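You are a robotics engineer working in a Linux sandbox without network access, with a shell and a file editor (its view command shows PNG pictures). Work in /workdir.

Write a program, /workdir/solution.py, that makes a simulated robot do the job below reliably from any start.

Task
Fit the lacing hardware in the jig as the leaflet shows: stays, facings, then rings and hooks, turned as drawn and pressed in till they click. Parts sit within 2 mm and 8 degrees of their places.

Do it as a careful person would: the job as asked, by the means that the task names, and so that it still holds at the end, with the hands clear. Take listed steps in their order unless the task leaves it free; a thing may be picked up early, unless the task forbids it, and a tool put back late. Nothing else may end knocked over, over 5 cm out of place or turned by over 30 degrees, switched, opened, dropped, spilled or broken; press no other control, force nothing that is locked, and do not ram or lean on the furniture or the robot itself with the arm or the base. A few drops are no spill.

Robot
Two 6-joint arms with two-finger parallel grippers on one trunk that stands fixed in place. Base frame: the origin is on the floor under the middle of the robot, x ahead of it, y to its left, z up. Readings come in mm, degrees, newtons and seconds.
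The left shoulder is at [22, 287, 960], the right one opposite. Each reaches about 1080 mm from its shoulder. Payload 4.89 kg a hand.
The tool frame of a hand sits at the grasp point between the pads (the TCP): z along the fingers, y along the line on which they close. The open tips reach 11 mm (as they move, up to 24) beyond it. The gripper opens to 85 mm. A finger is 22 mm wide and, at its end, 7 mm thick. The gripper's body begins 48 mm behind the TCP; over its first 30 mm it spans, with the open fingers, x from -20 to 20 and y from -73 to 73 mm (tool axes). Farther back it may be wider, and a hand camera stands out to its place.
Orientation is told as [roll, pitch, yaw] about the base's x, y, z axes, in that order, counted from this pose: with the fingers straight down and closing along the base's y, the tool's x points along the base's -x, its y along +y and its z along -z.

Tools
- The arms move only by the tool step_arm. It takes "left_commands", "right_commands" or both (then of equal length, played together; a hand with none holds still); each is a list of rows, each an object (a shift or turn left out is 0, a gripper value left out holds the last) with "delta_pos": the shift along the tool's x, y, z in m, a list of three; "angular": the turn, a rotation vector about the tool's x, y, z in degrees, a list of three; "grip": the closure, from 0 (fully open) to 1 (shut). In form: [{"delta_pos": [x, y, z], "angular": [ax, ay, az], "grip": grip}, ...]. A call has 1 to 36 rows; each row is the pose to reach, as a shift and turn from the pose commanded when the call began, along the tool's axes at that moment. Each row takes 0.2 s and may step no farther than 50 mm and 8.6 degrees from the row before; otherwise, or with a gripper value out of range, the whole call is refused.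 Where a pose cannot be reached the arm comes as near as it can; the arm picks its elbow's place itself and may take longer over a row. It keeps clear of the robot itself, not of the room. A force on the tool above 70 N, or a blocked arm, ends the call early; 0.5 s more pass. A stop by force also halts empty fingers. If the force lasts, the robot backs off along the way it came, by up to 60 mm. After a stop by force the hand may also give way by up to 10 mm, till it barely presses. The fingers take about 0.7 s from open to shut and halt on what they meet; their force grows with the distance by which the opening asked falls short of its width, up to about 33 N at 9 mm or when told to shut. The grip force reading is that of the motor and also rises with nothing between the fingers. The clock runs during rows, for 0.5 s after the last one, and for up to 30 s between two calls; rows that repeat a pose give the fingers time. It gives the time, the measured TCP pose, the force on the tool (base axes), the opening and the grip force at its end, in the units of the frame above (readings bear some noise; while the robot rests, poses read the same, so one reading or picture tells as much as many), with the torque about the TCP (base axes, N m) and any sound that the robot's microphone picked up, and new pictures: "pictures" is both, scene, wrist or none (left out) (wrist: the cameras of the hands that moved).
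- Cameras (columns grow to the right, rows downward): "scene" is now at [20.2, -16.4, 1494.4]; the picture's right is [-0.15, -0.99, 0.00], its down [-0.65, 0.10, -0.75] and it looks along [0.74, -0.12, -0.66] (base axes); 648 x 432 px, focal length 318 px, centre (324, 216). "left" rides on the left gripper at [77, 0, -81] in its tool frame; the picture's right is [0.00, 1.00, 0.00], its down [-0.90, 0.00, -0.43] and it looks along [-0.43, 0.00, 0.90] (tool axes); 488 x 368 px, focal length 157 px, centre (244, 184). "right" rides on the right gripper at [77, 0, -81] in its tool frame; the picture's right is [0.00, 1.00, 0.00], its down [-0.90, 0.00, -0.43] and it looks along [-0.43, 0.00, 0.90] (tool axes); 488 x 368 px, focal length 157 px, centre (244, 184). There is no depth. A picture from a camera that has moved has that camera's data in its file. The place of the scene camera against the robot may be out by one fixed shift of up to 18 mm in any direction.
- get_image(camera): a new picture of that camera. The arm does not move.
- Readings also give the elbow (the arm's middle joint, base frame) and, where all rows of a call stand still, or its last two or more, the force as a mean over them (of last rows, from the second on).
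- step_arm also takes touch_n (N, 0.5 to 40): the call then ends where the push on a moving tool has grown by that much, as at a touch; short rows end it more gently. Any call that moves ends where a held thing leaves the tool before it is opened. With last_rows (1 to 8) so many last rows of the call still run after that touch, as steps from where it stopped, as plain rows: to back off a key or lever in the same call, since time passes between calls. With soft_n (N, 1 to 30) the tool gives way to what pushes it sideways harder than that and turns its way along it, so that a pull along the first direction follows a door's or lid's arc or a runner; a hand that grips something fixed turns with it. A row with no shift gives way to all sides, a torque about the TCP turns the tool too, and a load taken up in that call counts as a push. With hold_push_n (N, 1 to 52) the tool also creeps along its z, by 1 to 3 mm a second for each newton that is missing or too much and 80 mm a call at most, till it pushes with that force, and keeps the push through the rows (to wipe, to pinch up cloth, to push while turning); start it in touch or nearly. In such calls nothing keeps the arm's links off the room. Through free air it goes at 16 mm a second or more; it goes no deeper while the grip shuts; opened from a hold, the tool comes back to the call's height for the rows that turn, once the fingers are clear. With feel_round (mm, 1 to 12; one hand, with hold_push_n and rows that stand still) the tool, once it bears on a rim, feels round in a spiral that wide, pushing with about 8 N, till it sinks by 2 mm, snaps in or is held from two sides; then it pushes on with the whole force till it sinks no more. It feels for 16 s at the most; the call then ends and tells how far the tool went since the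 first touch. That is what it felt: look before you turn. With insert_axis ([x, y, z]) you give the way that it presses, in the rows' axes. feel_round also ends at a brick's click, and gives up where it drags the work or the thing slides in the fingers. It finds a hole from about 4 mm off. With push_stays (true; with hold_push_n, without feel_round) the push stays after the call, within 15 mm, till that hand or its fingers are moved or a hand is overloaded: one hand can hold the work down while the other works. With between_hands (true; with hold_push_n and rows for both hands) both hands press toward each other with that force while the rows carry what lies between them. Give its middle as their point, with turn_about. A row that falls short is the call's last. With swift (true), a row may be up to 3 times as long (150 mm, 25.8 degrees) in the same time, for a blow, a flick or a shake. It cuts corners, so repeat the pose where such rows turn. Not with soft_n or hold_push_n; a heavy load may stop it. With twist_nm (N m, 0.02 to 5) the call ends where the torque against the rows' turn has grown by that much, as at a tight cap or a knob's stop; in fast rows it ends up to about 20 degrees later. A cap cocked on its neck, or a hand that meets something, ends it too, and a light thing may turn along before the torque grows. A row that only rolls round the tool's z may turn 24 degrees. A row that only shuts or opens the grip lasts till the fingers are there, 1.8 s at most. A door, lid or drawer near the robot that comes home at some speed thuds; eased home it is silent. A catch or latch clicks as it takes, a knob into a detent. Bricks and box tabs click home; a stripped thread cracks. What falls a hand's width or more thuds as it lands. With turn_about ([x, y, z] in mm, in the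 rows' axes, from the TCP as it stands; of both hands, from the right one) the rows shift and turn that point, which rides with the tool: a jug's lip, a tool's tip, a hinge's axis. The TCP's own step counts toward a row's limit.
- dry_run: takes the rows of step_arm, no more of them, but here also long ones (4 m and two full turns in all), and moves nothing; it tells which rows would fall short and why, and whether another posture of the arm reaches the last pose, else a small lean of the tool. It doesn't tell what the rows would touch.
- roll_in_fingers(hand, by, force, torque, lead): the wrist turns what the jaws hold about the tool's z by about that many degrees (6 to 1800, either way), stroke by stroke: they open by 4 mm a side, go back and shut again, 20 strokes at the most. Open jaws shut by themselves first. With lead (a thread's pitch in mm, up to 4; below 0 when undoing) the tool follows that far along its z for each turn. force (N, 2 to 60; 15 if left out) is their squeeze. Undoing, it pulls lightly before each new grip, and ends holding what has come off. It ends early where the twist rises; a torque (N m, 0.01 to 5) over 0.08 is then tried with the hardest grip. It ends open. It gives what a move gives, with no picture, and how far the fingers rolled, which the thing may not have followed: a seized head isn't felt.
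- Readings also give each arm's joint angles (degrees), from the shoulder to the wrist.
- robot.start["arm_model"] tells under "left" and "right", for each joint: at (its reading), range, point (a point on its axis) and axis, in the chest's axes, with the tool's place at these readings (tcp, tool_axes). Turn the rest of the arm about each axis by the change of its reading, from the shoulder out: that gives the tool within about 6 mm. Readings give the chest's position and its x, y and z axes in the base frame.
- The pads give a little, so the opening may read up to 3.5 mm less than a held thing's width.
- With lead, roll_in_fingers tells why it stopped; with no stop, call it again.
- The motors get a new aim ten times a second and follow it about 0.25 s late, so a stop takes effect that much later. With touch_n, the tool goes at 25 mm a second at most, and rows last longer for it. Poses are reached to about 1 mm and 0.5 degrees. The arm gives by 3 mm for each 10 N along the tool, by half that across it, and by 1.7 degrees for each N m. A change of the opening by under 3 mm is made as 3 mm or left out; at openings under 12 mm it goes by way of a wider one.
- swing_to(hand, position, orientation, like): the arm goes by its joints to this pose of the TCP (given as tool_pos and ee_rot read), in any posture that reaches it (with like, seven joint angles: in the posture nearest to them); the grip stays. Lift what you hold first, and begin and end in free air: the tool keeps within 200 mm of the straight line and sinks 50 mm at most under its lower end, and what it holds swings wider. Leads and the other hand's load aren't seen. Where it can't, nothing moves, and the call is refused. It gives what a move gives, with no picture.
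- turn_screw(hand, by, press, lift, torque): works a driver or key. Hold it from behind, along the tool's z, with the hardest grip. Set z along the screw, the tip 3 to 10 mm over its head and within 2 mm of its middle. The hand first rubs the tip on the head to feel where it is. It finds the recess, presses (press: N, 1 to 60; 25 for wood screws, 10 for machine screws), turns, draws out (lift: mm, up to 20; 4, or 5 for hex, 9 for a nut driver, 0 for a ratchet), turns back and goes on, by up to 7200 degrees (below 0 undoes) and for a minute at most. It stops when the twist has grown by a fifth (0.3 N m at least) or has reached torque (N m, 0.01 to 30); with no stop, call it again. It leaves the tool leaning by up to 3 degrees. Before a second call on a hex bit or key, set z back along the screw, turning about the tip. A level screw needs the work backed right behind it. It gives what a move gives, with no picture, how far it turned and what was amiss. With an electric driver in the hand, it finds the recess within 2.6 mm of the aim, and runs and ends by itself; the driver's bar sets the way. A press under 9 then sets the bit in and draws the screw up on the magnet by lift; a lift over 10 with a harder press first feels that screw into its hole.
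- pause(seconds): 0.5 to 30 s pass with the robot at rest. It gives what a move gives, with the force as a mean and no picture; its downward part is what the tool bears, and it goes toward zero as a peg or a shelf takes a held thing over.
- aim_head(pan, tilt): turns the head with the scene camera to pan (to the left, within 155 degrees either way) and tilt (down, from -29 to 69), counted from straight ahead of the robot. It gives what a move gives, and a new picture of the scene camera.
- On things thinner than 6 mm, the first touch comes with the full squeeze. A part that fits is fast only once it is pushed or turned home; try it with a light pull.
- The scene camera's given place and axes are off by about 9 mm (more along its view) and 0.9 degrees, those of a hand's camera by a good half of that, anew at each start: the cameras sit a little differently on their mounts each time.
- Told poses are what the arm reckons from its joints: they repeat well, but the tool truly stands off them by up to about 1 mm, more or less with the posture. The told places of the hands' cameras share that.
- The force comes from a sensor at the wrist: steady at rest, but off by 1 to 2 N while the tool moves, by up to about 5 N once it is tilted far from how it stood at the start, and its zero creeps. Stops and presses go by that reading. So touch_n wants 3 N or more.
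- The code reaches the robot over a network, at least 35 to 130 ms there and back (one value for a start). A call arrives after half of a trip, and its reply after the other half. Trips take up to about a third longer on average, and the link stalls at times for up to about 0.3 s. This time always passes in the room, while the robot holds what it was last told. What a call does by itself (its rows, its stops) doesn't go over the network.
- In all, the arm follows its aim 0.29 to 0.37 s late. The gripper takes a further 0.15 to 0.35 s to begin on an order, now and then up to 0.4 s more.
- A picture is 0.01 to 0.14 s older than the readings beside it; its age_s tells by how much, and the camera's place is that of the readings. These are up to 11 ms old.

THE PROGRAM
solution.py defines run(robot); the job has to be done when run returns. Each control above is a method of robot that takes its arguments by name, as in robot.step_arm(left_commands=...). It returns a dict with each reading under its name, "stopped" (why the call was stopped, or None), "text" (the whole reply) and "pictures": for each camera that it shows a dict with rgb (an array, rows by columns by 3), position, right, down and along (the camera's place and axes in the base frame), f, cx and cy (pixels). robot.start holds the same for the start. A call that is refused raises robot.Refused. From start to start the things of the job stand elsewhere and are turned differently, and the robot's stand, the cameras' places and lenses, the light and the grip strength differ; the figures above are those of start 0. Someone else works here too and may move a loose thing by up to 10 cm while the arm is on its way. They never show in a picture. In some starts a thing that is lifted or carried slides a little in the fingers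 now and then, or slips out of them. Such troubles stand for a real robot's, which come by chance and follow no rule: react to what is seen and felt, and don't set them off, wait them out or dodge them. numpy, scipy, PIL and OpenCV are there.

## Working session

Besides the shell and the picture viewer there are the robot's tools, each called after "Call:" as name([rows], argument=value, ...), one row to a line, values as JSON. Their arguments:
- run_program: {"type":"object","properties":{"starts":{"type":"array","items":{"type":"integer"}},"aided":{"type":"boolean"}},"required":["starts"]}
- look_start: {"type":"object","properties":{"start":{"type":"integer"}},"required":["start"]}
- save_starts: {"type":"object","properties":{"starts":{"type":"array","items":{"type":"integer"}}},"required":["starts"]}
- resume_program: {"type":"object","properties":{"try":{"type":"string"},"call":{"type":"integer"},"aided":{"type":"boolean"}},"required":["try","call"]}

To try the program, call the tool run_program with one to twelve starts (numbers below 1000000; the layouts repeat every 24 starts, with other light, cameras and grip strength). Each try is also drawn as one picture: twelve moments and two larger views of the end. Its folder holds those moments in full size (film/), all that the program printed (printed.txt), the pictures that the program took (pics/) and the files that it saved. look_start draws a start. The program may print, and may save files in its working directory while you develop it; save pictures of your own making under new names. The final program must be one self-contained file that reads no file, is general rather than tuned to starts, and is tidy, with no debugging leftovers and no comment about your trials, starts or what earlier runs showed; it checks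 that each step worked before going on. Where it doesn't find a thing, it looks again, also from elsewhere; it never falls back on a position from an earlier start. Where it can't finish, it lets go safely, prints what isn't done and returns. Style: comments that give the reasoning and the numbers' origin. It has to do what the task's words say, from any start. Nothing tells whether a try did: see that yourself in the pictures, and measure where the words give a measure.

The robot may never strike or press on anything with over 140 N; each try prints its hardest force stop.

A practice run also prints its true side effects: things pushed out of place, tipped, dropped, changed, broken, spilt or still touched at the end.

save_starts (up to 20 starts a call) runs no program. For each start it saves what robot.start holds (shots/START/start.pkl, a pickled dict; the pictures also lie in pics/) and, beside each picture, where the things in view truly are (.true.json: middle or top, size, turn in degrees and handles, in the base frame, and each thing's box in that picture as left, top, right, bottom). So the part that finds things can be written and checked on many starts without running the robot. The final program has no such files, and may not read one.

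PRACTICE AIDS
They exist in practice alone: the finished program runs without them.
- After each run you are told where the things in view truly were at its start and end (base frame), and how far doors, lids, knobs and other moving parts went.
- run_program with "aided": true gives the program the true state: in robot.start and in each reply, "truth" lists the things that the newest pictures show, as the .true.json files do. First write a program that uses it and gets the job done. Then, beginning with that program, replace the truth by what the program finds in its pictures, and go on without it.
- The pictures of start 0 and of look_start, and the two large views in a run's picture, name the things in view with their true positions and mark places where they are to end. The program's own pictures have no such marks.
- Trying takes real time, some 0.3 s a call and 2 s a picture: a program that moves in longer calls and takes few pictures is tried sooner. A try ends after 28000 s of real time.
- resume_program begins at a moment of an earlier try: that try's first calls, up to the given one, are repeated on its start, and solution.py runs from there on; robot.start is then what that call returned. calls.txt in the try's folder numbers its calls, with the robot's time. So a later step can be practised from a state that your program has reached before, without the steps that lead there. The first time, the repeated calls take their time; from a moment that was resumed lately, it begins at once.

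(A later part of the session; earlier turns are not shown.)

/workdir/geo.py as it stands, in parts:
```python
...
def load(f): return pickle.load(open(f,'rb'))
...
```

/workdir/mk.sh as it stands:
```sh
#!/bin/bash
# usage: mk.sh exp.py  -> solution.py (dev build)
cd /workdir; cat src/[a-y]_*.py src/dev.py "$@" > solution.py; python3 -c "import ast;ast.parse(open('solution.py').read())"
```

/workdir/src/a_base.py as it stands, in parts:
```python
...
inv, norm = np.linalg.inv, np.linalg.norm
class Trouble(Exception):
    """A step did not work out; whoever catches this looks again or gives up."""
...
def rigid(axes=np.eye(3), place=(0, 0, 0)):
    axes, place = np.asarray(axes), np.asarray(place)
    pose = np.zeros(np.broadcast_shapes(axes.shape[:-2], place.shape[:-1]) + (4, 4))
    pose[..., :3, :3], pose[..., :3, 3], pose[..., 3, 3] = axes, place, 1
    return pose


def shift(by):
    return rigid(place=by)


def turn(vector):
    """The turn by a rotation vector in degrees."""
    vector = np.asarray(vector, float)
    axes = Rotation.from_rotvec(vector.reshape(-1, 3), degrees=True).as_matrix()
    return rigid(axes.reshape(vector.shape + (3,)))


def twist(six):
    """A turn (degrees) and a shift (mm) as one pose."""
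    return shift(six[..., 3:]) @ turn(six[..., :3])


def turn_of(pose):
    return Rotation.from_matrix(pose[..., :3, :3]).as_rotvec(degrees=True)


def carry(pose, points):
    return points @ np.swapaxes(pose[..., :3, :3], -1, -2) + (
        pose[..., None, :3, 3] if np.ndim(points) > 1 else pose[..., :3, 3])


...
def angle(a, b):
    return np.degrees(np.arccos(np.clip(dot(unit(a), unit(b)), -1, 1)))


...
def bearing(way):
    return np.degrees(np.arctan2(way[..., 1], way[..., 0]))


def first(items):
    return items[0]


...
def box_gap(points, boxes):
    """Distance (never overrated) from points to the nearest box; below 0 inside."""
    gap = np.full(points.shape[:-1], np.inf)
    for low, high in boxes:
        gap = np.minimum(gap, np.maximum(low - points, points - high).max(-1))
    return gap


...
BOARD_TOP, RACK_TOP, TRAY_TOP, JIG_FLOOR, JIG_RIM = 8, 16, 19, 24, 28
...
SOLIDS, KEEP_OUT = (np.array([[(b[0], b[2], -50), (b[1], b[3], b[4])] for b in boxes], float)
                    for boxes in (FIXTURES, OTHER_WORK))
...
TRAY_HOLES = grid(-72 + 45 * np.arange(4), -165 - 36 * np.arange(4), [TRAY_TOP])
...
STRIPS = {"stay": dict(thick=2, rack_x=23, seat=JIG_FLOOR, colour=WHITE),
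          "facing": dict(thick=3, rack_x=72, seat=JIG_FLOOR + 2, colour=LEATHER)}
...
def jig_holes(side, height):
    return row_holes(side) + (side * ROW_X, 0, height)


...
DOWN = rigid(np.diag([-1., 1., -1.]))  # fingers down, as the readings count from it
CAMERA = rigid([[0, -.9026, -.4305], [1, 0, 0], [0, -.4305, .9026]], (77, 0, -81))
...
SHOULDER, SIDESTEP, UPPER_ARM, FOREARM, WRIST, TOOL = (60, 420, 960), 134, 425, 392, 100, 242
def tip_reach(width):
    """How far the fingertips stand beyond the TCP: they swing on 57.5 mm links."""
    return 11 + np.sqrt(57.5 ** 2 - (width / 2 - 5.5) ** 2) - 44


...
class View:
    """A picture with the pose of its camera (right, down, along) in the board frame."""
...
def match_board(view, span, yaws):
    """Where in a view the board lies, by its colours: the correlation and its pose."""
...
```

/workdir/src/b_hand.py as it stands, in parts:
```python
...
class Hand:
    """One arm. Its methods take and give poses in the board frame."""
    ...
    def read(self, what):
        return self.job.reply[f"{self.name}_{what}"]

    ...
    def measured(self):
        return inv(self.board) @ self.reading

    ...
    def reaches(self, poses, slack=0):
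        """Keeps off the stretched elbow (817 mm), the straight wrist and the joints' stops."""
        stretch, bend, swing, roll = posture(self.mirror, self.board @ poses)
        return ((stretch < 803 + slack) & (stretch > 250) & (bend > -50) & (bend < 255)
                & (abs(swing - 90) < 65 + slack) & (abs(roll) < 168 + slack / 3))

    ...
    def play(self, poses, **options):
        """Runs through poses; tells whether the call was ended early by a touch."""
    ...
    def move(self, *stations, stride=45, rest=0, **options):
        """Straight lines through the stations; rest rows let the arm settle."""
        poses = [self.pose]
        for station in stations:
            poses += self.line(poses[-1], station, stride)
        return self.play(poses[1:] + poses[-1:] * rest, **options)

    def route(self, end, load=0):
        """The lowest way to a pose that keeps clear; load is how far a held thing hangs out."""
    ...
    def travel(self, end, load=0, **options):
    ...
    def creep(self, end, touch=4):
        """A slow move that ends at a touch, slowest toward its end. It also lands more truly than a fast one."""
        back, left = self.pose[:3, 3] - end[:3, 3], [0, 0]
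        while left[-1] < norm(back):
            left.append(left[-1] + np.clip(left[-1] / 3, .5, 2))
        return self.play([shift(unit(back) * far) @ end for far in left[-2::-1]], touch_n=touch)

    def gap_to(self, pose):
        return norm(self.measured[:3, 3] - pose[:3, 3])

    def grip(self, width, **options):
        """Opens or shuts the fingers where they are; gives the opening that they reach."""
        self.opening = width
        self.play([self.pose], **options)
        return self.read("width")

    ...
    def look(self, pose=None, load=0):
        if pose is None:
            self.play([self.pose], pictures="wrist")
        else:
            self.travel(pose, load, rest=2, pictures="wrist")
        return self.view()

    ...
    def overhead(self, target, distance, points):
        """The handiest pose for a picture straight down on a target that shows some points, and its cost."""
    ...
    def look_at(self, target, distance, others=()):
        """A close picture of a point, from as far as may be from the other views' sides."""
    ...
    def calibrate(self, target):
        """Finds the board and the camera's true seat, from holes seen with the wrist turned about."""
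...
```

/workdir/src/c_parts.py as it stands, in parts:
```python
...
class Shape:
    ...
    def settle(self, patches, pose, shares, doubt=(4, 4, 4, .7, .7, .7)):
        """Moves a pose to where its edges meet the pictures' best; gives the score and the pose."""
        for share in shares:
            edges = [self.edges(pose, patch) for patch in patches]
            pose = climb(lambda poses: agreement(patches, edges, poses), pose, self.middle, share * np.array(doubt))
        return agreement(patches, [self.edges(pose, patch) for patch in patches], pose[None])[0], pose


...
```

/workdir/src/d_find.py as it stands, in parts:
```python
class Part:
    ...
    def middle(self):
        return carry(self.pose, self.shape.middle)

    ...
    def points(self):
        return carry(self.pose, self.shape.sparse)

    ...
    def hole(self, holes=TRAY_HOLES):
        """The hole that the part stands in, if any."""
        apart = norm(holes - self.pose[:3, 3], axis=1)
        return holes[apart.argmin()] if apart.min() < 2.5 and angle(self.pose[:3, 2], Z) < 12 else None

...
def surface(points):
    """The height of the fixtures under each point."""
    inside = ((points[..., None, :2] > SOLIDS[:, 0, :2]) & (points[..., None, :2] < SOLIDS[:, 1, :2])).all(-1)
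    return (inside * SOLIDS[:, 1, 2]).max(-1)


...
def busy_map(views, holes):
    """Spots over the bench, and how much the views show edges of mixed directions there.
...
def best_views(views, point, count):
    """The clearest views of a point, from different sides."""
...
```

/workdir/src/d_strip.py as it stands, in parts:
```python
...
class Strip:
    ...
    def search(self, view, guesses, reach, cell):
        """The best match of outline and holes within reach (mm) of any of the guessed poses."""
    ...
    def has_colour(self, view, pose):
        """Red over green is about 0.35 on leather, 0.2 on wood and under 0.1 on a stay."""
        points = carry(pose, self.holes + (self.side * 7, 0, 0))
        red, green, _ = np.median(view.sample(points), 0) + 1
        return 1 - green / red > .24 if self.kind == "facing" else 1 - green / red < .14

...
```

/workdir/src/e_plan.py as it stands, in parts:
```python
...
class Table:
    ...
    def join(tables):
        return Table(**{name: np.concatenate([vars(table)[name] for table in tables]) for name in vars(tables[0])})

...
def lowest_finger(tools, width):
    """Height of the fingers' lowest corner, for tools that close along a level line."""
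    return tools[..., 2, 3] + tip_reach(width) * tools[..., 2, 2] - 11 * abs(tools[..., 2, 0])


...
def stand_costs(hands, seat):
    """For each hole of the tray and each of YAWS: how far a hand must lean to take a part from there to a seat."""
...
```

```bash
cd /workdir && git mv 2>/dev/null; rm src/y_job0.py && cat > src/y_job.py <<'E'


# ------------------------------------------------------------------ the job

WIDE = 50  # the opening between grasps; the gripper makes changes under 3 mm badly, so all go by way of it
FACING_TOP = JIG_FLOOR + 5


class Job:
    def __init__(self, robot):
        self.robot, self.reply, self.heard = robot, robot.start, ""
        self.left, self.right = self.hands = Hand(self, "left"), Hand(self, "right")
        self.busy = None
        self.solids = np.concatenate([SOLIDS, KEEP_OUT])
        self.strips = [Strip(kind, side) for kind in STRIPS for side in (-1, 1)]
        # Loops and back walls face the middle of the jig. The leaflet's order: rings, black, silver.
        self.seats = [Part(shape, shift(jig_holes(side, FACING_TOP)[k]) @ turn(Z * 90 * side))
                      for k, shape in enumerate(ROW) for side in (1, -1)]
        self.laid, self.fitted, self.loose = [], [], []
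        self.failures, self.blanks, self.surveys = [], [], 0

    # ---- arms and cameras

    def make_way_for(self, hand):
        """Only one arm is over the board at a time."""
        other, self.busy = self.busy, hand
        if other not in (None, hand):
            self.park(other)

    def park(self, hand):
        aside = rigid(DOWN[:3, :3], (430, 480 * hand.mirror[1], 1120))
        hand.move(*hand.route(inv(hand.board) @ aside))

    def find_board(self):
        guess = shift((750, 0, 760))  # the middle of the search: ahead, at bench height
        picture = self.reply["pictures"]["scene"]
        for pan in (0, -25, 25, None):
            camera = rigid(np.stack([picture[k] for k in ("right", "down", "along")], 1), picture["position"])
            score, found = match_board(View(picture, inv(guess) @ camera), 400, range(-30, 31, 5))
            if score > .42:
                for hand in self.hands:
                    hand.board = guess @ found
                return
            if pan is not None:
                self.reply = self.robot.aim_head(pan=pan, tilt=45)
                picture = self.reply["pictures"]["scene"]
        raise Trouble("the work board is not in sight")

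    def prepare(self):
        self.find_board()
        self.park(self.left)
        self.right.calibrate(np.array([0, -150, TRAY_TOP + 5]))
        self.left.board = self.right.board
        self.left.calibrate(np.array([0, 0, JIG_FLOOR + 2]))
        for hand in self.hands:
            hand.opening = WIDE

    def handy(self, point):
        """Both hands, the better one for a point first. The one at work stays as long as it reaches well."""
        def stretch(hand):
            far = norm((carry(hand.board, point) - SHOULDER * hand.mirror)[:2])
            return far if hand is not self.busy or far > 900 else 0

        return sorted(self.hands, key=stretch)

    def look_down(self, target, distance, points=None):
        target = np.array(target, float)
        offers = [(*hand.overhead(target, distance, target[None] if points is None else points), hand)
                  for hand in self.hands]
        _, pose, hand = min(offers, key=lambda offer: offer[0] + 12 * (offer[2] is not self.busy))
        if pose is None:
            raise Trouble("no camera can get above a place")
        return hand.look(pose)

    def sweep(self, xs, ys, distance):
        """Pictures from above a grid of places, row by row and to and fro."""
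        views = []
        for row, y in enumerate(ys):
            for x in xs[::1 if row % 2 else -1]:
                try:
                    views.append(self.look_down((x, y, 30), distance))
                except Trouble as trouble:
                    print(f"no picture at {x:.0f}, {y:.0f}: {trouble}")
        return views

    # ---- finding rings and hooks

    @property
    def parts(self):
        return self.loose + self.fitted

    def others(self, part):
        return [other for other in self.parts if other is not part]

    def add(self, part):
        """Takes a part into the record, in place of any that was thought to lie there."""
        self.loose = [other for other in self.loose if norm(other.middle - part.middle) > 7] + [part]

    def spot(self, views, tries):
        """Adds the parts that views show and that we do not know yet; gives the spots left in doubt."""
        holes = np.vstack([HOLES] + [carry(strip.pose, strip.holes) for strip in self.strips])
        spots, busy = busy_map(views, holes)
        # Lettering and rails make the jig and the rack busy too, and parts seldom get there.
        busy *= np.where((abs(spots[..., 0]) < 72) & (spots[..., 1] > -115) | (spots[..., 1] > 150), .6, 1)
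        busy *= box_gap(spots, KEEP_OUT) > -8
        for blank in self.blanks:
            busy *= np.where(norm(spots - blank, axis=-1) < 10, .6, 1)

        def pass_over(part):
            busy[cKDTree(part.points[:, :2]).query(spots[..., :2], distance_upper_bound=7)[0] < 7] = 0

        for part in self.parts:
            pass_over(part)
        doubtful = []
        while len(self.parts) < len(self.seats) and busy.max() > .15 and len(doubtful) < tries:
            point = spots.reshape(-1, 3)[busy.argmax()]
            chosen = best_views(views, point, 3)
            part = recognise(chosen, point, self.parts, 11, 4)[0] if len(chosen) > 1 else None
            if part and all(norm(part.middle - other.middle) > 7 for other in self.parts):
                self.add(part)
                pass_over(part)
            else:
                part = None
                doubtful.append(point)
            busy[norm(spots - point, axis=-1) < (4 if part else 12)] = 0
        return doubtful

    def survey(self):
        """Looks the bench over for loose parts, each time from other places, and closely where in doubt."""
        if self.surveys % 2:
            views = self.sweep((-110, -30, 60, 150), (320, 200, 70, -70, -200, -330, -450), 120)
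        else:
            views = self.sweep((-90, 15, 120), (135, 0, -134, -268, -390), 120)
        self.surveys += 1
        self.loose = []
        for point in self.spot(views, 12)[:3 * self.surveys + 3]:
            if len(self.parts) < len(self.seats) and all(norm(point - part.middle) > 12 for part in self.parts):
                if self.inspect(point) is None:
                    self.blanks.append(point)

    def inspect(self, point):
        """Close pictures of a spot till one pose of a part leads clearly; gives the part there, or None."""
        views, part = [], None
        while len(views) < (5 if part else 3):
            for hand in self.handy(point):
                try:
                    views.append(hand.look_at(point, 65, views))
                    break
                except Trouble as trouble:
                    print(f"no close picture: {trouble}")
            else:
                break
            if len(views) > 1:
                part, lead = recognise(views, point, self.parts, 10, 8)
                if part and norm(part.middle - point) < 7 and lead > 1.15:
                    break
                point = part.middle if part else point
        if part is None or any(norm(part.middle - other.middle) < 7 for other in self.fitted):
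            self.spot(views, 3) if len(views) > 1 else None
            return None
        self.add(part)
        return part

    # ---- handling

    def choose(self, planner, thing, *details):
        """The hand with the best plan, and that plan; the other hand is asked only if the first one's is poor."""
        offers = []
        for hand in self.handy(thing.pose[:3, 3]):
            way = planner(hand, thing, self.others(thing), *details)
            if way is not None:
                offers.append((way.cost + 10 * (hand is not self.busy), hand, way))
                if way.cost < 45:
                    break
        return min(offers, key=first) if offers else (np.inf, None, None)

    def take(self, hand, way, squeeze, least):
        """Goes in along the fingers, shuts them and lifts; the width between them must be at least so much."""
        ready = way.tool @ shift(-20 * Z)
        hand.opening = way.opening
        hand.travel(shift(10 * Z) @ ready)
        hand.move(ready, stride=5, rest=1)
        hand.creep(way.tool)
        if hand.gap_to(way.tool) > 2.5:
            raise Trouble("the fingers met something on their way in")
        width = hand.grip(squeeze)
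        if not least < width < way.width + 3:
            raise Trouble(f"the fingers shut on {width:.1f} mm, not {way.width:.1f}")
        self.source = hand.pose
        hand.move(shift(20 * Z) @ hand.pose, stride=5)

    def let_go(self, hand, by=7):
        """Opens a little, draws back along the fingers, and opens wide only when clear."""
        if hand.opening < hand.read("width") or hand.opening == 0:
            hand.grip(max(hand.read("width") + by, 14))
        hand.move(hand.pose @ shift(-22 * Z), stride=6)
        hand.opening = WIDE

    def attempt(self, hand, way, action, *details):
        """Does a thing with a planned grasp. If that fails, what is still held goes back where it came from."""
        self.source = None
        try:
            action(hand, way, *details)
            return True
        except Trouble as trouble:
            print(f"trying again: {trouble}")
            self.failures.append(way.tool)
        if self.source is not None and hand.read("width") > hand.opening + 2:
            hand.travel(shift(15 * Z) @ self.source, PIN)
            hand.creep(self.source)
        self.let_go(hand)
        return False

    # ---- stays and facings

    def find_strip(self, strip):
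        """Finds a strip where it was last, or else anywhere on the bench."""
        for last_try in (False, True):
            views = [self.look_down(carry(strip.pose, np.array([7 * strip.side, y, 0])), 135, strip.points[::12])
                     for y in (45, -45)]
            level = shift(strip.pose[:3, 3]) @ turn(Z * bearing(strip.pose[:3, 0]))
            guesses = (shift(np.array([-9, 0, 9])[:, None, None] * Z) @ level
                       @ turn(np.arange(-18, 19, 3)[:, None] * Z)).reshape(-1, 4, 4)
            pose = max((strip.search(view, guesses, 40, 1.5) for view in views), key=first)[1]
            for doubt in ((2, 2, 1, 2, 2, 4), (1, 1.5, .5, 1, 1, 1.5)):
                score, pose = strip.settle(views, pose, doubt)
            if score > .75 and strip.has_colour(views[0], pose):
                strip.pose = pose
                return
            if not last_try:
                guesses = (shift(np.array([6, 18, 30])[:, None, None] * Z)
                           @ turn(np.arange(0, 360, 3)[:, None] * Z)).reshape(-1, 4, 4)
                strip.pose = max((strip.search(view, shift(view.eye * (1, 1, 0)) @ guesses, 130, 2.5)
                                  for view in self.sweep((-50, 90), (300, 150, 0, -150), 230)), key=first)[1]
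        raise Trouble(f"the {strip.name} is not to be found")

    def held_pose(self, hand, strip, held, reach):
        """How a strip lies in the hand, which it may have slid in."""
        view = hand.look()
        pose = strip.search(view, view.tool @ held @ turn(np.arange(-4, 5, 2)[:, None] * Z), reach, 1.25)[1]
        score, pose = strip.settle([view], pose, (.4, .1, 1, 1, 1, .5))
        if score < .75:
            raise Trouble(f"the {strip.name} does not lie in the fingers as it should")
        return inv(view.tool) @ pose

    def carry_strip(self, hand, way, strip, sway):
        # Half the squeeze is plenty, and the full one presses a tapered strip out lengthwise.
        self.take(hand, way, way.width - 4.5, way.width - 3.5)
        held = self.held_pose(hand, strip, inv(way.tool) @ strip.pose, 20)
        over = JIG_RIM + strip.thick - strip.seat[2, 3] + .8  # from there it just clears the rims
        try:
            hand.travel(shift(Z * (over + 12)) @ strip.seat @ inv(held), load=-12)
        finally:
            strip.pose = hand.pose @ held
        hand.move(shift(Z * (over + 3)) @ strip.seat @ inv(held), stride=4, rest=1)
        held = self.held_pose(hand, strip, held, 12)
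        goal = strip.seat @ inv(held)
        hand.creep(shift(Z * over) @ goal)
        # The pocket leaves 0.5 mm of play, about the arm's own error. So the strip sways on its
        # way down, each end at its own beat, and falls in where it passes over the pocket.
        rows = np.arange(1, 31)
        toe, collar, along = (sway * np.sin(2 * np.pi * rows / beat) * np.clip((30 - rows) / 5, 0, 1)
                              for beat in (5, 6, 7))
        lowest = max(JIG_FLOOR + .2 - lowest_finger(goal, way.width), 0)
        steps = np.stack([0 * rows, 0 * rows, np.degrees((1.3 * collar - toe) / 180), (toe + 1.3 * collar) / 2, along,
                          np.interp(rows, (0, 15), (over, lowest))], 1)
        hand.play(list(strip.seat @ twist(steps) @ inv(held)), touch_n=25)
        strip.pose = strip.seat
        self.let_go(hand, 9)

    def lay(self, strip):
        for attempt in range(10):
            self.find_strip(strip)
            miss = strip.miss()
            if abs(miss[:, :2]).max() < 1 and miss[:, 2].max() < 1.3:
                self.laid.append(strip)
                return
            _, hand, way = self.choose(plan_strip, strip)
            if way is None:
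                raise Trouble(f"no hand can take the {strip.name}")
            self.attempt(hand, way, self.carry_strip, strip, min(.9 + .2 * attempt, 1.6))
        raise Trouble(f"the {strip.name} does not go into its pocket")

    # ---- rings and hooks

    def shift_part(self, hand, way, part):
        """Takes a part to the tray, and sets its pin in a hole or lays it down."""
        self.take(hand, way, 0, way.width - 4 if way.aimed and not self.troubles(part) else 3)
        if way.aimed:
            self.carry_part(hand, part, inv(way.tool) @ part.pose, shift(Z * 4) @ way.goal)
            self.stand(hand, way)
        else:
            self.carry_part(hand, part, inv(way.tool) @ part.pose, shift(Z * 8) @ way.goal)
            hand.creep(way.goal, touch=3)
        part.pose = way.pose
        self.let_go(hand)

    def carry_part(self, hand, part, held, end):
        try:
            hand.travel(shift(Z * 15) @ end, PIN)
            hand.move(end, stride=5, rest=1)
        except Trouble:
            if hand.read("width") < 2:  # it fell; look for it under the hand
                part.pose = hand.pose @ held
                part.pose[2, 3] = surface(part.middle) + 4
            raise

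    def stand(self, hand, way):
        """Sets a pin's tip in a hole. A push across the hole then rights the part between the pads."""
        across = np.cross(way.goal[:3, 1], Z)
        top = across * (across @ way.pose[:3, 2])
        depth = min(way.sink - .5, 7)
        hand.creep(shift(-Z * min(depth, 2.5)) @ way.goal)
        hand.creep(shift(-Z * depth - 10 * top) @ way.goal, touch=15)

    def fit_part(self, hand, way, part, seat):
        self.take(hand, way, 0, way.width - 3.5)
        self.carry_part(hand, part, inv(way.tool) @ part.pose, shift(Z * (PIN + 3)) @ way.goal)
        self.heard = ""
        hand.creep(shift(Z) @ way.goal)
        # The click takes about 15 N. Should the pin bear on the leather, the hand first feels for the hole.
        hand.play([hand.pose] * 2, hold_push_n=22, feel_round=4, insert_axis=list(-hand.pose[2, :3]))
        if "snap" not in self.heard and hand.measured[2, 3] > way.goal[2, 3] + 4:
            raise Trouble("the pin did not find its hole")
        part.pose = seat.pose
        self.let_go(hand, 5)

    def press(self, seat):
        """Presses a part that stands in its seat with the shut fingertips: a ring on its dome, a hook on its tongue."""
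        top = (0, -4.5, 4.7) if seat.shape is RING else (0, 0, seat.shape.high[2])
        tools = seat.pose @ shift(top) @ turn(np.array([0, 180])[:, None] * Z) @ DOWN @ shift(-Z * tip_reach(0))
        for hand in self.handy(seat.middle):
            for tool in tools[hand.reaches(tools, 5)]:
                hand.travel(shift(Z * 20) @ tool)
                hand.grip(0)
                hand.creep(shift(-Z * 2) @ tool)
                hand.play([hand.pose] * 10, hold_push_n=30)
                hand.move(shift(Z * 20) @ tool, stride=5)
                hand.opening = WIDE
                return

    def drag(self, hand, way):
        hand.travel(shift(Z * 20) @ way.tool)
        hand.grip(0)
        hand.creep(shift(-Z * 3) @ way.tool, touch=3)
        hand.creep(shift(way.goal[:3, 3] - way.tool[:3, 3] - Z) @ hand.pose, touch=12)
        hand.move(shift(Z * 20) @ hand.pose, stride=5)
        hand.opening = WIDE

    def troubles(self, part):
        """How many grasps have failed about where a part lies."""
        return sum(norm(carry(tool, 23 * Z) - part.middle) < 16 for tool in self.failures)

    def best_move(self, part, costs):
        room = box_gap(TRAY_HOLES, [other.box for other in self.others(part)])
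        costs = costs + np.where(room > 10, 150 / np.maximum(room, 1), np.inf)[:, None]
        best = self.choose(plan_move, part, [0, 1], costs)
        return best if best[0] < 65 else min(best, self.choose(plan_move, part, [2], costs), key=first)

    def advance(self, part, seat, costs):
        """One step with a part toward its seat; tells whether it clicked in."""
        self.heard = ""
        if norm(part.pose[:3, 3] - seat.pose[:3, 3]) < 2.5 and norm(turn_of(inv(seat.pose) @ part.pose)) < 7:
            self.press(seat)
            return "snap" in self.heard
        if part.hole(np.vstack([TRAY_HOLES, seat.pose[:3, 3]])) is not None:
            _, hand, way = self.choose(plan_fitting, part, seat.pose)
            if way is not None and way.lean < costs.min() + 12:
                self.attempt(hand, way, self.fit_part, part, seat)
                return "snap" in self.heard
        cost, hand, way = self.best_move(part, costs)
        if cost > 150:  # it is hemmed in: a neighbour may be easier to take away
            for other in [other for other in self.loose if 0 < norm(other.middle - part.middle) < 38]:
                self.loose.remove(other)
                other = self.inspect(other.middle)
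                offer = self.best_move(other, costs) if other else [np.inf]
                if offer[0] < cost:
                    (cost, hand, way), part = offer, other
                    break
        if way is not None and self.troubles(part) % 4 < 3:
            self.attempt(hand, way, self.shift_part, part)
        else:
            _, hand, way = self.choose(plan_drag, part)
            self.failures.append(shift(part.middle - 23 * Z))
            if way is not None:
                self.attempt(hand, way, self.drag)
        return False

    def fill(self, seat):
        costs, surveys = stand_costs(self.hands, seat.pose), self.surveys
        for _ in range(30):
            alike = [part for part in self.loose if part.shape is seat.shape]
            if not alike:
                if self.surveys > surveys + 2:
                    raise Trouble(f"no {seat.shape.name} is to be found")
                self.survey()
                continue
            # What is on the tray goes first, which keeps the tray free.
            part = min(alike, key=lambda part: 2 * self.troubles(part) - 3 * (part.middle[2] > TRAY_TOP - 3)
                       + angle(part.pose[:3, 2], Z) / 180)
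            self.loose.remove(part)
            part = self.inspect(part.middle)
            if part and part.shape is seat.shape and self.advance(part, seat, costs):
                self.loose.remove(part)
                self.fitted.append(seat)
                return
        raise Trouble(f"a {seat.shape.name} does not go in")

    def work(self):
        self.prepare()
        self.survey()
        for strip in self.strips:
            self.lay(strip)
        self.solids = np.concatenate([self.solids, [(strip.points.min(0) - 5 * Z, strip.points.max(0))
                                                    for strip in self.laid]])
        for seat in self.seats:
            self.fill(seat)
E
cat > src/dev.py <<'E'


# ---- dev only
import pickle as _pk, time as _tm, os as _os, functools as _ft, traceback as _tb, resource as _rs
np.set_printoptions(precision=1, suppress=True, linewidth=220)
_N = [0]
TAG = ['']
START = int(_os.getcwd().split('start')[-1]) if 'start' in _os.getcwd() else 0
_log = open('log.txt', 'w')
_print = print
def print(*a): _print(*a, file=_log, flush=True)
_view = Hand.view
def _saved_view(self):
    v = _view(self); _N[0] += 1
    r = {k: x for k, x in self.job.reply.items() if k not in ('pictures', 'text')}
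    _pk.dump(dict(png=cv2.imencode('.png', v.rgb)[1], f=v.f, cx=v.centre[0] + .5, cy=v.centre[1] + .5, pose=v.pose, tool=v.tool, board=self.board,
                  mount=self.mount, hand=self.name, read=r, tag=TAG[0], opening=self.opening), open(f'v{_N[0]:03d}.pkl', 'wb'))
    v.n = _N[0]
    return v
Hand.view = _saved_view
def six(T): return np.r_[turn_of(T), T[:3, 3]]
def say(job, *a): print(f"[{job.reply['time']:.0f} v{_N[0]} c{job.robot.calls}]", *a)
def show(h, t=''):
    r = h.job.reply
    say(h.job, t, h.measured[:3, 3], 'F', h.read('force'), 'w', h.read('width'), r['stopped'] and r['stopped'][:70],
          {k: v for k, v in r.items() if not k.startswith(('left', 'right', 'chest', 'head', 'time', 'text', 'pictures', 'truth', 'stopped'))} or '')
def truth(job, hand=None):
    B = inv((hand or job.busy).board)
    return [dict(o, at=carry(B, np.array(o['centre'], float))) for o in job.reply.get('truth') or []]
def true_at(job, p, r=12):
    return [(o['name'][:3], o['at'], o['yaw'], o['tilt']) for o in truth(job) if norm(o['at'] - p) < r]
def desc(p): return p and f"{p.shape.name[:3]} {p.middle} yaw {bearing(p.pose[:3, 0]):.0f} t{angle(p.pose[:3, 2], Z):.0f}{' HOLE' if p.hole() is not None else ''}"
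def wdesc(w):
    d = {k: (round(float(v), 1)) for k, v in vars(w).items() if np.ndim(v) == 0}
    return f"pick {angle(w.tool[:3, 2], -Z):.0f} " + ' '.join(f'{k} {v:g}' for k, v in d.items())
class Counted:
    def __init__(self, robot): self.r, self.calls, self.start, self.Refused = robot, 0, robot.start, robot.Refused
    def __getattr__(self, n):
        f = getattr(self.r, n)
        def g(**k): self.calls += 1; return f(**k)
        return g
def wrap(cls, name, before=None, after=None):
    f = getattr(cls, name)
    def g(self, *a, **k):
        if before: before(self, *a, **k)
        r = f(self, *a, **k)
        if after: after(self, r, *a, **k)
        return r
    setattr(cls, name, g)
_rec = recognise
LAST = [None]
def recognise(views, point, others, reach, count):
    r = _rec(views, point, others, reach, count); LAST[0] = (len(views), round(r[1], 2)); return r
wrap(Job, 'inspect', after=lambda j, r, p: say(j, 'inspect', p, '->', desc(r), LAST[0], true_at(j, r.middle if r else p)))
wrap(Job, 'survey', after=lambda j, r: say(j, 'SURVEY', len(j.parts), '; '.join(desc(p) for p in j.loose)))
wrap(Job, 'attempt', before=lambda j, h, w, act, *d: say(j, 'DO', act.__name__ if act.__name__ != 'g' else '', h.name, wdesc(w)))
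wrap(Job, 'take', after=lambda j, r, h, w, *a: say(j, '  took', h.read('width'), 'at', six(inv(w.tool) @ j.source)[3:]))
wrap(Job, 'find_strip', after=lambda j, r, s: say(j, 'strip', s.name, turn_of(s.pose), s.miss().ravel(), [(o['yaw'], o['tilt']) for o in truth(j) if s.kind in o['name'] and norm(o['at'] - s.points.mean(0)) < 20]))
wrap(Job, 'held_pose', after=lambda j, r, h, s, held, reach: say(j, '  held', six(inv(held) @ r)))
wrap(Job, 'fill', before=lambda j, s: (save_state(j, f'seat{len(j.fitted)}.pkl'), say(j, 'SEAT', len(j.fitted), s.shape.name)))
wrap(Job, 'press', after=lambda j, r, s: say(j, 'PRESSED', j.heard))
wrap(Job, 'prepare', after=lambda j, r: (save_state(j, 'cal.pkl'), [print(h.name, six(h.board), six(inv(CAMERA) @ h.mount)) for h in j.hands]))
SHAPES = {s.name: s for s in (RING, BLACK, SILVER)}
def save_state(job, name):
    d = {k: v for k, v in job.__dict__.items() if k not in ('left', 'right', 'hands', 'busy', 'robot', 'reply', 'seats', 'loose', 'fitted', 'strips', 'laid')}
    st = dict(job=d, busy=job.busy and job.busy.name, hands=[{k: v for k, v in h.__dict__.items() if k != 'job'} for h in job.hands],
              loose=[(p.shape.name, p.pose) for p in job.loose], fitted=len(job.fitted), strips=[s.pose for s in job.strips], laid=len(job.laid), calls=job.robot.calls)
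    _pk.dump(st, open(name, 'wb'))
def load_state(robot, name):
    job = Job(Counted(robot)); st = _pk.load(open(name, 'rb'))
    job.__dict__.update(st['job'])
    for h, d in zip(job.hands, st['hands']): h.__dict__.update(d)
    job.busy = st['busy'] and getattr(job, st['busy'])
    job.loose = [Part(SHAPES[n], p) for n, p in st['loose']]; job.fitted = job.seats[:st['fitted']]
    for s, p in zip(job.strips, st['strips']): s.pose = p
    job.laid = job.strips[:st['laid']]
    return job
def guarded(job, f):
    t0 = _tm.time()
    try: f()
    except Exception: print(_tb.format_exc())
    msg = f"END fitted {len(job.fitted)} laid {len(job.laid)} sim {job.reply['time']:.0f} real {_tm.time() - t0:.0f} cpu {_tm.process_time():.0f} mem {_rs.getrusage(0).ru_maxrss // 1024}"
    print(msg); _print(msg)
E
cat > exp1.py <<'E'
import random
def stand(self, hand, way):
    v = random.choice([0, 1, 1, 2]) if way.lean > 12 else random.choice([1, 2])
    hand.look(); say(self, '  hover', desc(Part(PART[0].shape, hand.measured @ inv(way.goal) @ way.pose)), true_at(self, way.pose[:3, 3], 20))
    across = np.cross(way.goal[:3, 1], Z)
    top = across * (across @ way.pose[:3, 2])
    depth = min(way.sink - .5, 7)
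    def at(t): show(hand, f'  V{v} {t} off {hand.measured[:3, 3] - way.goal[:3, 3]}')
    if v == 0:
        hand.creep(shift(-Z * depth) @ way.goal); at('down')
    elif v == 1:
        hand.creep(shift(-Z * min(depth, 2.5)) @ way.goal); at('down')
        hand.creep(shift(-Z * depth - 10 * top) @ way.goal, touch=15); at('lever')
    else:
        t = hand.creep(shift(-Z * depth) @ way.goal, touch=3); at('down')
        if t and hand.measured[2, 3] > way.goal[2, 3] - 1.5:
            hand.play([hand.pose] * 2, hold_push_n=8, feel_round=3, insert_axis=list(-hand.pose[2, :3])); at('felt')
        if way.lean > 12:
            hand.creep(shift(-10 * top - Z * (hand.pose[2, 3] - way.goal[2, 3] + depth)) @ hand.pose, touch=15); at('lever')
    hand.look(); say(self, '  in', true_at(self, way.pose[:3, 3], 20))
Job.stand = stand
PART = [None]
wrap(Job, 'shift_part', before=lambda j, h, w, p: PART.__setitem__(0, p))
def after_carry(j, r, h, part, held, end):
    if end[1, 3] > -130:
        h.look(); say(j, '  over seat', desc(Part(part.shape, h.measured @ held)), true_at(j, end[:3, 3] - 24 * Z, 20))
wrap(Job, 'carry_part', after=after_carry)
def after_fit(j, r, h, w, p, seat):
    h.look(); say(j, '  FIT', j.heard, true_at(j, seat.middle))
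wrap(Job, 'fit_part', after=after_fit)
wrap(Job, 'let_go', before=lambda j, h, *a: show(h, '  let go'))
def run(robot):
    job = Job(Counted(robot))
    def work():
        job.prepare()
        job.survey()
        for strip in job.strips: job.lay(strip)
        job.solids = np.concatenate([job.solids, [(s.points.min(0) - 5 * Z, s.points.max(0)) for s in job.laid]])
        job.seats = job.seats[::-1]
        for seat in job.seats:
            job.fill(seat)
            if job.reply['time'] > 700: break
    guarded(job, work)
E
./mk.sh exp1.py
```

```text
(no output)
```

```bash
cd /workdir && ls && wc -l src/*.py && cat mk.sh && cat exp1.py && cat src/dev.py
```

```text
ba0.py
ba1.py
exp1.py
exp_collect.py
exp_ins.py
exp_strip.py
geo.py
lib0.py
lib1.py
mk.sh
off.py
pe.py
pe0.py
pe1.py
pe2.py
pe3.py
pe4.py
pics
pl.py
runs
shots
solution.py
src
start0
sv.py
t4.py
t7.py
t9.py
tmp
view.py
  323 src/a_base.py
  248 src/b_hand.py
  217 src/c_parts.py
  103 src/d_find.py
   62 src/d_strip.py
   83 src/dev.py
  234 src/e_plan.py
  417 src/y_job.py
 1687 total
#!/bin/bash
# usage: mk.sh exp.py  -> solution.py (dev build)
cd /workdir; cat src/[a-y]_*.py src/dev.py "$@" > solution.py; python3 -c "import ast;ast.parse(open('solution.py').read())"
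import random
def stand(self, hand, way):
    v = random.choice([0, 1, 1, 2]) if way.lean > 12 else random.choice([1, 2])
    hand.look(); say(self, '  hover', desc(Part(PART[0].shape, hand.measured @ inv(way.goal) @ way.pose)), true_at(self, way.pose[:3, 3], 20))
    across = np.cross(way.goal[:3, 1], Z)
    top = across * (across @ way.pose[:3, 2])
    depth = min(way.sink - .5, 7)
    def at(t): show(hand, f'  V{v} {t} off {hand.measured[:3, 3] - way.goal[:3, 3]}')
    if v == 0:
        hand.creep(shift(-Z * depth) @ way.goal); at('down')
    elif v == 1:
        hand.creep(shift(-Z * min(depth, 2.5)) @ way.goal); at('down')
        hand.creep(shift(-Z * depth - 10 * top) @ way.goal, touch=15); at('lever')
    else:
        t = hand.creep(shift(-Z * depth) @ way.goal, touch=3); at('down')
        if t and hand.measured[2, 3] > way.goal[2, 3] - 1.5:
            hand.play([hand.pose] * 2, hold_push_n=8, feel_round=3, insert_axis=list(-hand.pose[2, :3])); at('felt')
        if way.lean > 12:
            hand.creep(shift(-10 * top - Z * (hand.pose[2, 3] - way.goal[2, 3] + depth)) @ hand.pose, touch=15); at('lever')
    hand.look(); say(self, '  in', true_at(self, way.pose[:3, 3], 20))
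Job.stand = stand
PART = [None]
wrap(Job, 'shift_part', before=lambda j, h, w, p: PART.__setitem__(0, p))
def after_carry(j, r, h, part, held, end):
    if end[1, 3] > -130:
        h.look(); say(j, '  over seat', desc(Part(part.shape, h.measured @ held)), true_at(j, end[:3, 3] - 24 * Z, 20))
wrap(Job, 'carry_part', after=after_carry)
def after_fit(j, r, h, w, p, seat):
    h.look(); say(j, '  FIT', j.heard, true_at(j, seat.middle))
wrap(Job, 'fit_part', after=after_fit)
wrap(Job, 'let_go', before=lambda j, h, *a: show(h, '  let go'))
def run(robot):
    job = Job(Counted(robot))
    def work():
        job.prepare()
        job.survey()
        for strip in job.strips: job.lay(strip)
        job.solids = np.concatenate([job.solids, [(s.points.min(0) - 5 * Z, s.points.max(0)) for s in job.laid]])
        job.seats = job.seats[::-1]
        for seat in job.seats:
            job.fill(seat)
            if job.reply['time'] > 700: break
    guarded(job, work)


# ---- dev only
import pickle as _pk, time as _tm, os as _os, functools as _ft, traceback as _tb, resource as _rs
np.set_printoptions(precision=1, suppress=True, linewidth=220)
_N = [0]
TAG = ['']
START = int(_os.getcwd().split('start')[-1]) if 'start' in _os.getcwd() else 0
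_log = open('log.txt', 'w')
_print = print
def print(*a): _print(*a, file=_log, flush=True)
_view = Hand.view
def _saved_view(self):
    v = _view(self); _N[0] += 1
    r = {k: x for k, x in self.job.reply.items() if k not in ('pictures', 'text')}
    _pk.dump(dict(png=cv2.imencode('.png', v.rgb)[1], f=v.f, cx=v.centre[0] + .5, cy=v.centre[1] + .5, pose=v.pose, tool=v.tool, board=self.board,
                  mount=self.mount, hand=self.name, read=r, tag=TAG[0], opening=self.opening), open(f'v{_N[0]:03d}.pkl', 'wb'))
    v.n = _N[0]
    return v
Hand.view = _saved_view
def six(T): return np.r_[turn_of(T), T[:3, 3]]
def say(job, *a): print(f"[{job.reply['time']:.0f} v{_N[0]} c{job.robot.calls}]", *a)
def show(h, t=''):
    r = h.job.reply
    say(h.job, t, h.measured[:3, 3], 'F', h.read('force'), 'w', h.read('width'), r['stopped'] and r['stopped'][:70],
          {k: v for k, v in r.items() if not k.startswith(('left', 'right', 'chest', 'head', 'time', 'text', 'pictures', 'truth', 'stopped'))} or '')
def truth(job, hand=None):
    B = inv((hand or job.busy).board)
    return [dict(o, at=carry(B, np.array(o['centre'], float))) for o in job.reply.get('truth') or []]
def true_at(job, p, r=12):
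    return [(o['name'][:3], o['at'], o['yaw'], o['tilt']) for o in truth(job) if norm(o['at'] - p) < r]
def desc(p): return p and f"{p.shape.name[:3]} {p.middle} yaw {bearing(p.pose[:3, 0]):.0f} t{angle(p.pose[:3, 2], Z):.0f}{' HOLE' if p.hole() is not None else ''}"
def wdesc(w):
    d = {k: (round(float(v), 1)) for k, v in vars(w).items() if np.ndim(v) == 0}
    return f"pick {angle(w.tool[:3, 2], -Z):.0f} " + ' '.join(f'{k} {v:g}' for k, v in d.items())
class Counted:
    def __init__(self, robot): self.r, self.calls, self.start, self.Refused = robot, 0, robot.start, robot.Refused
    def __getattr__(self, n):
        f = getattr(self.r, n)
        def g(**k): self.calls += 1; return f(**k)
        return g
def wrap(cls, name, before=None, after=None):
    f = getattr(cls, name)
    def g(self, *a, **k):
        if before: before(self, *a, **k)
        r = f(self, *a, **k)
        if after: after(self, r, *a, **k)
        return r
    setattr(cls, name, g)
_rec = recognise
LAST = [None]
def recognise(views, point, others, reach, count):
    r = _rec(views, point, others, reach, count); LAST[0] = (len(views), round(r[1], 2)); return r
wrap(Job, 'inspect', after=lambda j, r, p: say(j, 'inspect', p, '->', desc(r), LAST[0], true_at(j, r.middle if r else p)))
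wrap(Job, 'survey', after=lambda j, r: say(j, 'SURVEY', len(j.parts), '; '.join(desc(p) for p in j.loose)))
wrap(Job, 'attempt', before=lambda j, h, w, act, *d: say(j, 'DO', act.__name__ if act.__name__ != 'g' else '', h.name, wdesc(w)))
wrap(Job, 'take', after=lambda j, r, h, w, *a: say(j, '  took', h.read('width'), 'at', six(inv(w.tool) @ j.source)[3:]))
wrap(Job, 'find_strip', after=lambda j, r, s: say(j, 'strip', s.name, turn_of(s.pose), s.miss().ravel(), [(o['yaw'], o['tilt']) for o in truth(j) if s.kind in o['name'] and norm(o['at'] - s.points.mean(0)) < 20]))
wrap(Job, 'held_pose', after=lambda j, r, h, s, held, reach: say(j, '  held', six(inv(held) @ r)))
wrap(Job, 'fill', before=lambda j, s: (save_state(j, f'seat{len(j.fitted)}.pkl'), say(j, 'SEAT', len(j.fitted), s.shape.name)))
wrap(Job, 'press', after=lambda j, r, s: say(j, 'PRESSED', j.heard))
wrap(Job, 'prepare', after=lambda j, r: (save_state(j, 'cal.pkl'), [print(h.name, six(h.board), six(inv(CAMERA) @ h.mount)) for h in j.hands]))
SHAPES = {s.name: s for s in (RING, BLACK, SILVER)}
def save_state(job, name):
    d = {k: v for k, v in job.__dict__.items() if k not in ('left', 'right', 'hands', 'busy', 'robot', 'reply', 'seats', 'loose', 'fitted', 'strips', 'laid')}
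    st = dict(job=d, busy=job.busy and job.busy.name, hands=[{k: v for k, v in h.__dict__.items() if k != 'job'} for h in job.hands],
              loose=[(p.shape.name, p.pose) for p in job.loose], fitted=len(job.fitted), strips=[s.pose for s in job.strips], laid=len(job.laid), calls=job.robot.calls)
    _pk.dump(st, open(name, 'wb'))
def load_state(robot, name):
    job = Job(Counted(robot)); st = _pk.load(open(name, 'rb'))
    job.__dict__.update(st['job'])
    for h, d in zip(job.hands, st['hands']): h.__dict__.update(d)
    job.busy = st['busy'] and getattr(job, st['busy'])
    job.loose = [Part(SHAPES[n], p) for n, p in st['loose']]; job.fitted = job.seats[:st['fitted']]
    for s, p in zip(job.strips, st['strips']): s.pose = p
    job.laid = job.strips[:st['laid']]
    return job
def guarded(job, f):
    t0 = _tm.time()
    try: f()
    except Exception: print(_tb.format_exc())
    msg = f"END fitted {len(job.fitted)} laid {len(job.laid)} sim {job.reply['time']:.0f} real {_tm.time() - t0:.0f} cpu {_tm.process_time():.0f} mem {_rs.getrusage(0).ru_maxrss // 1024}"
    print(msg); _print(msg)
```

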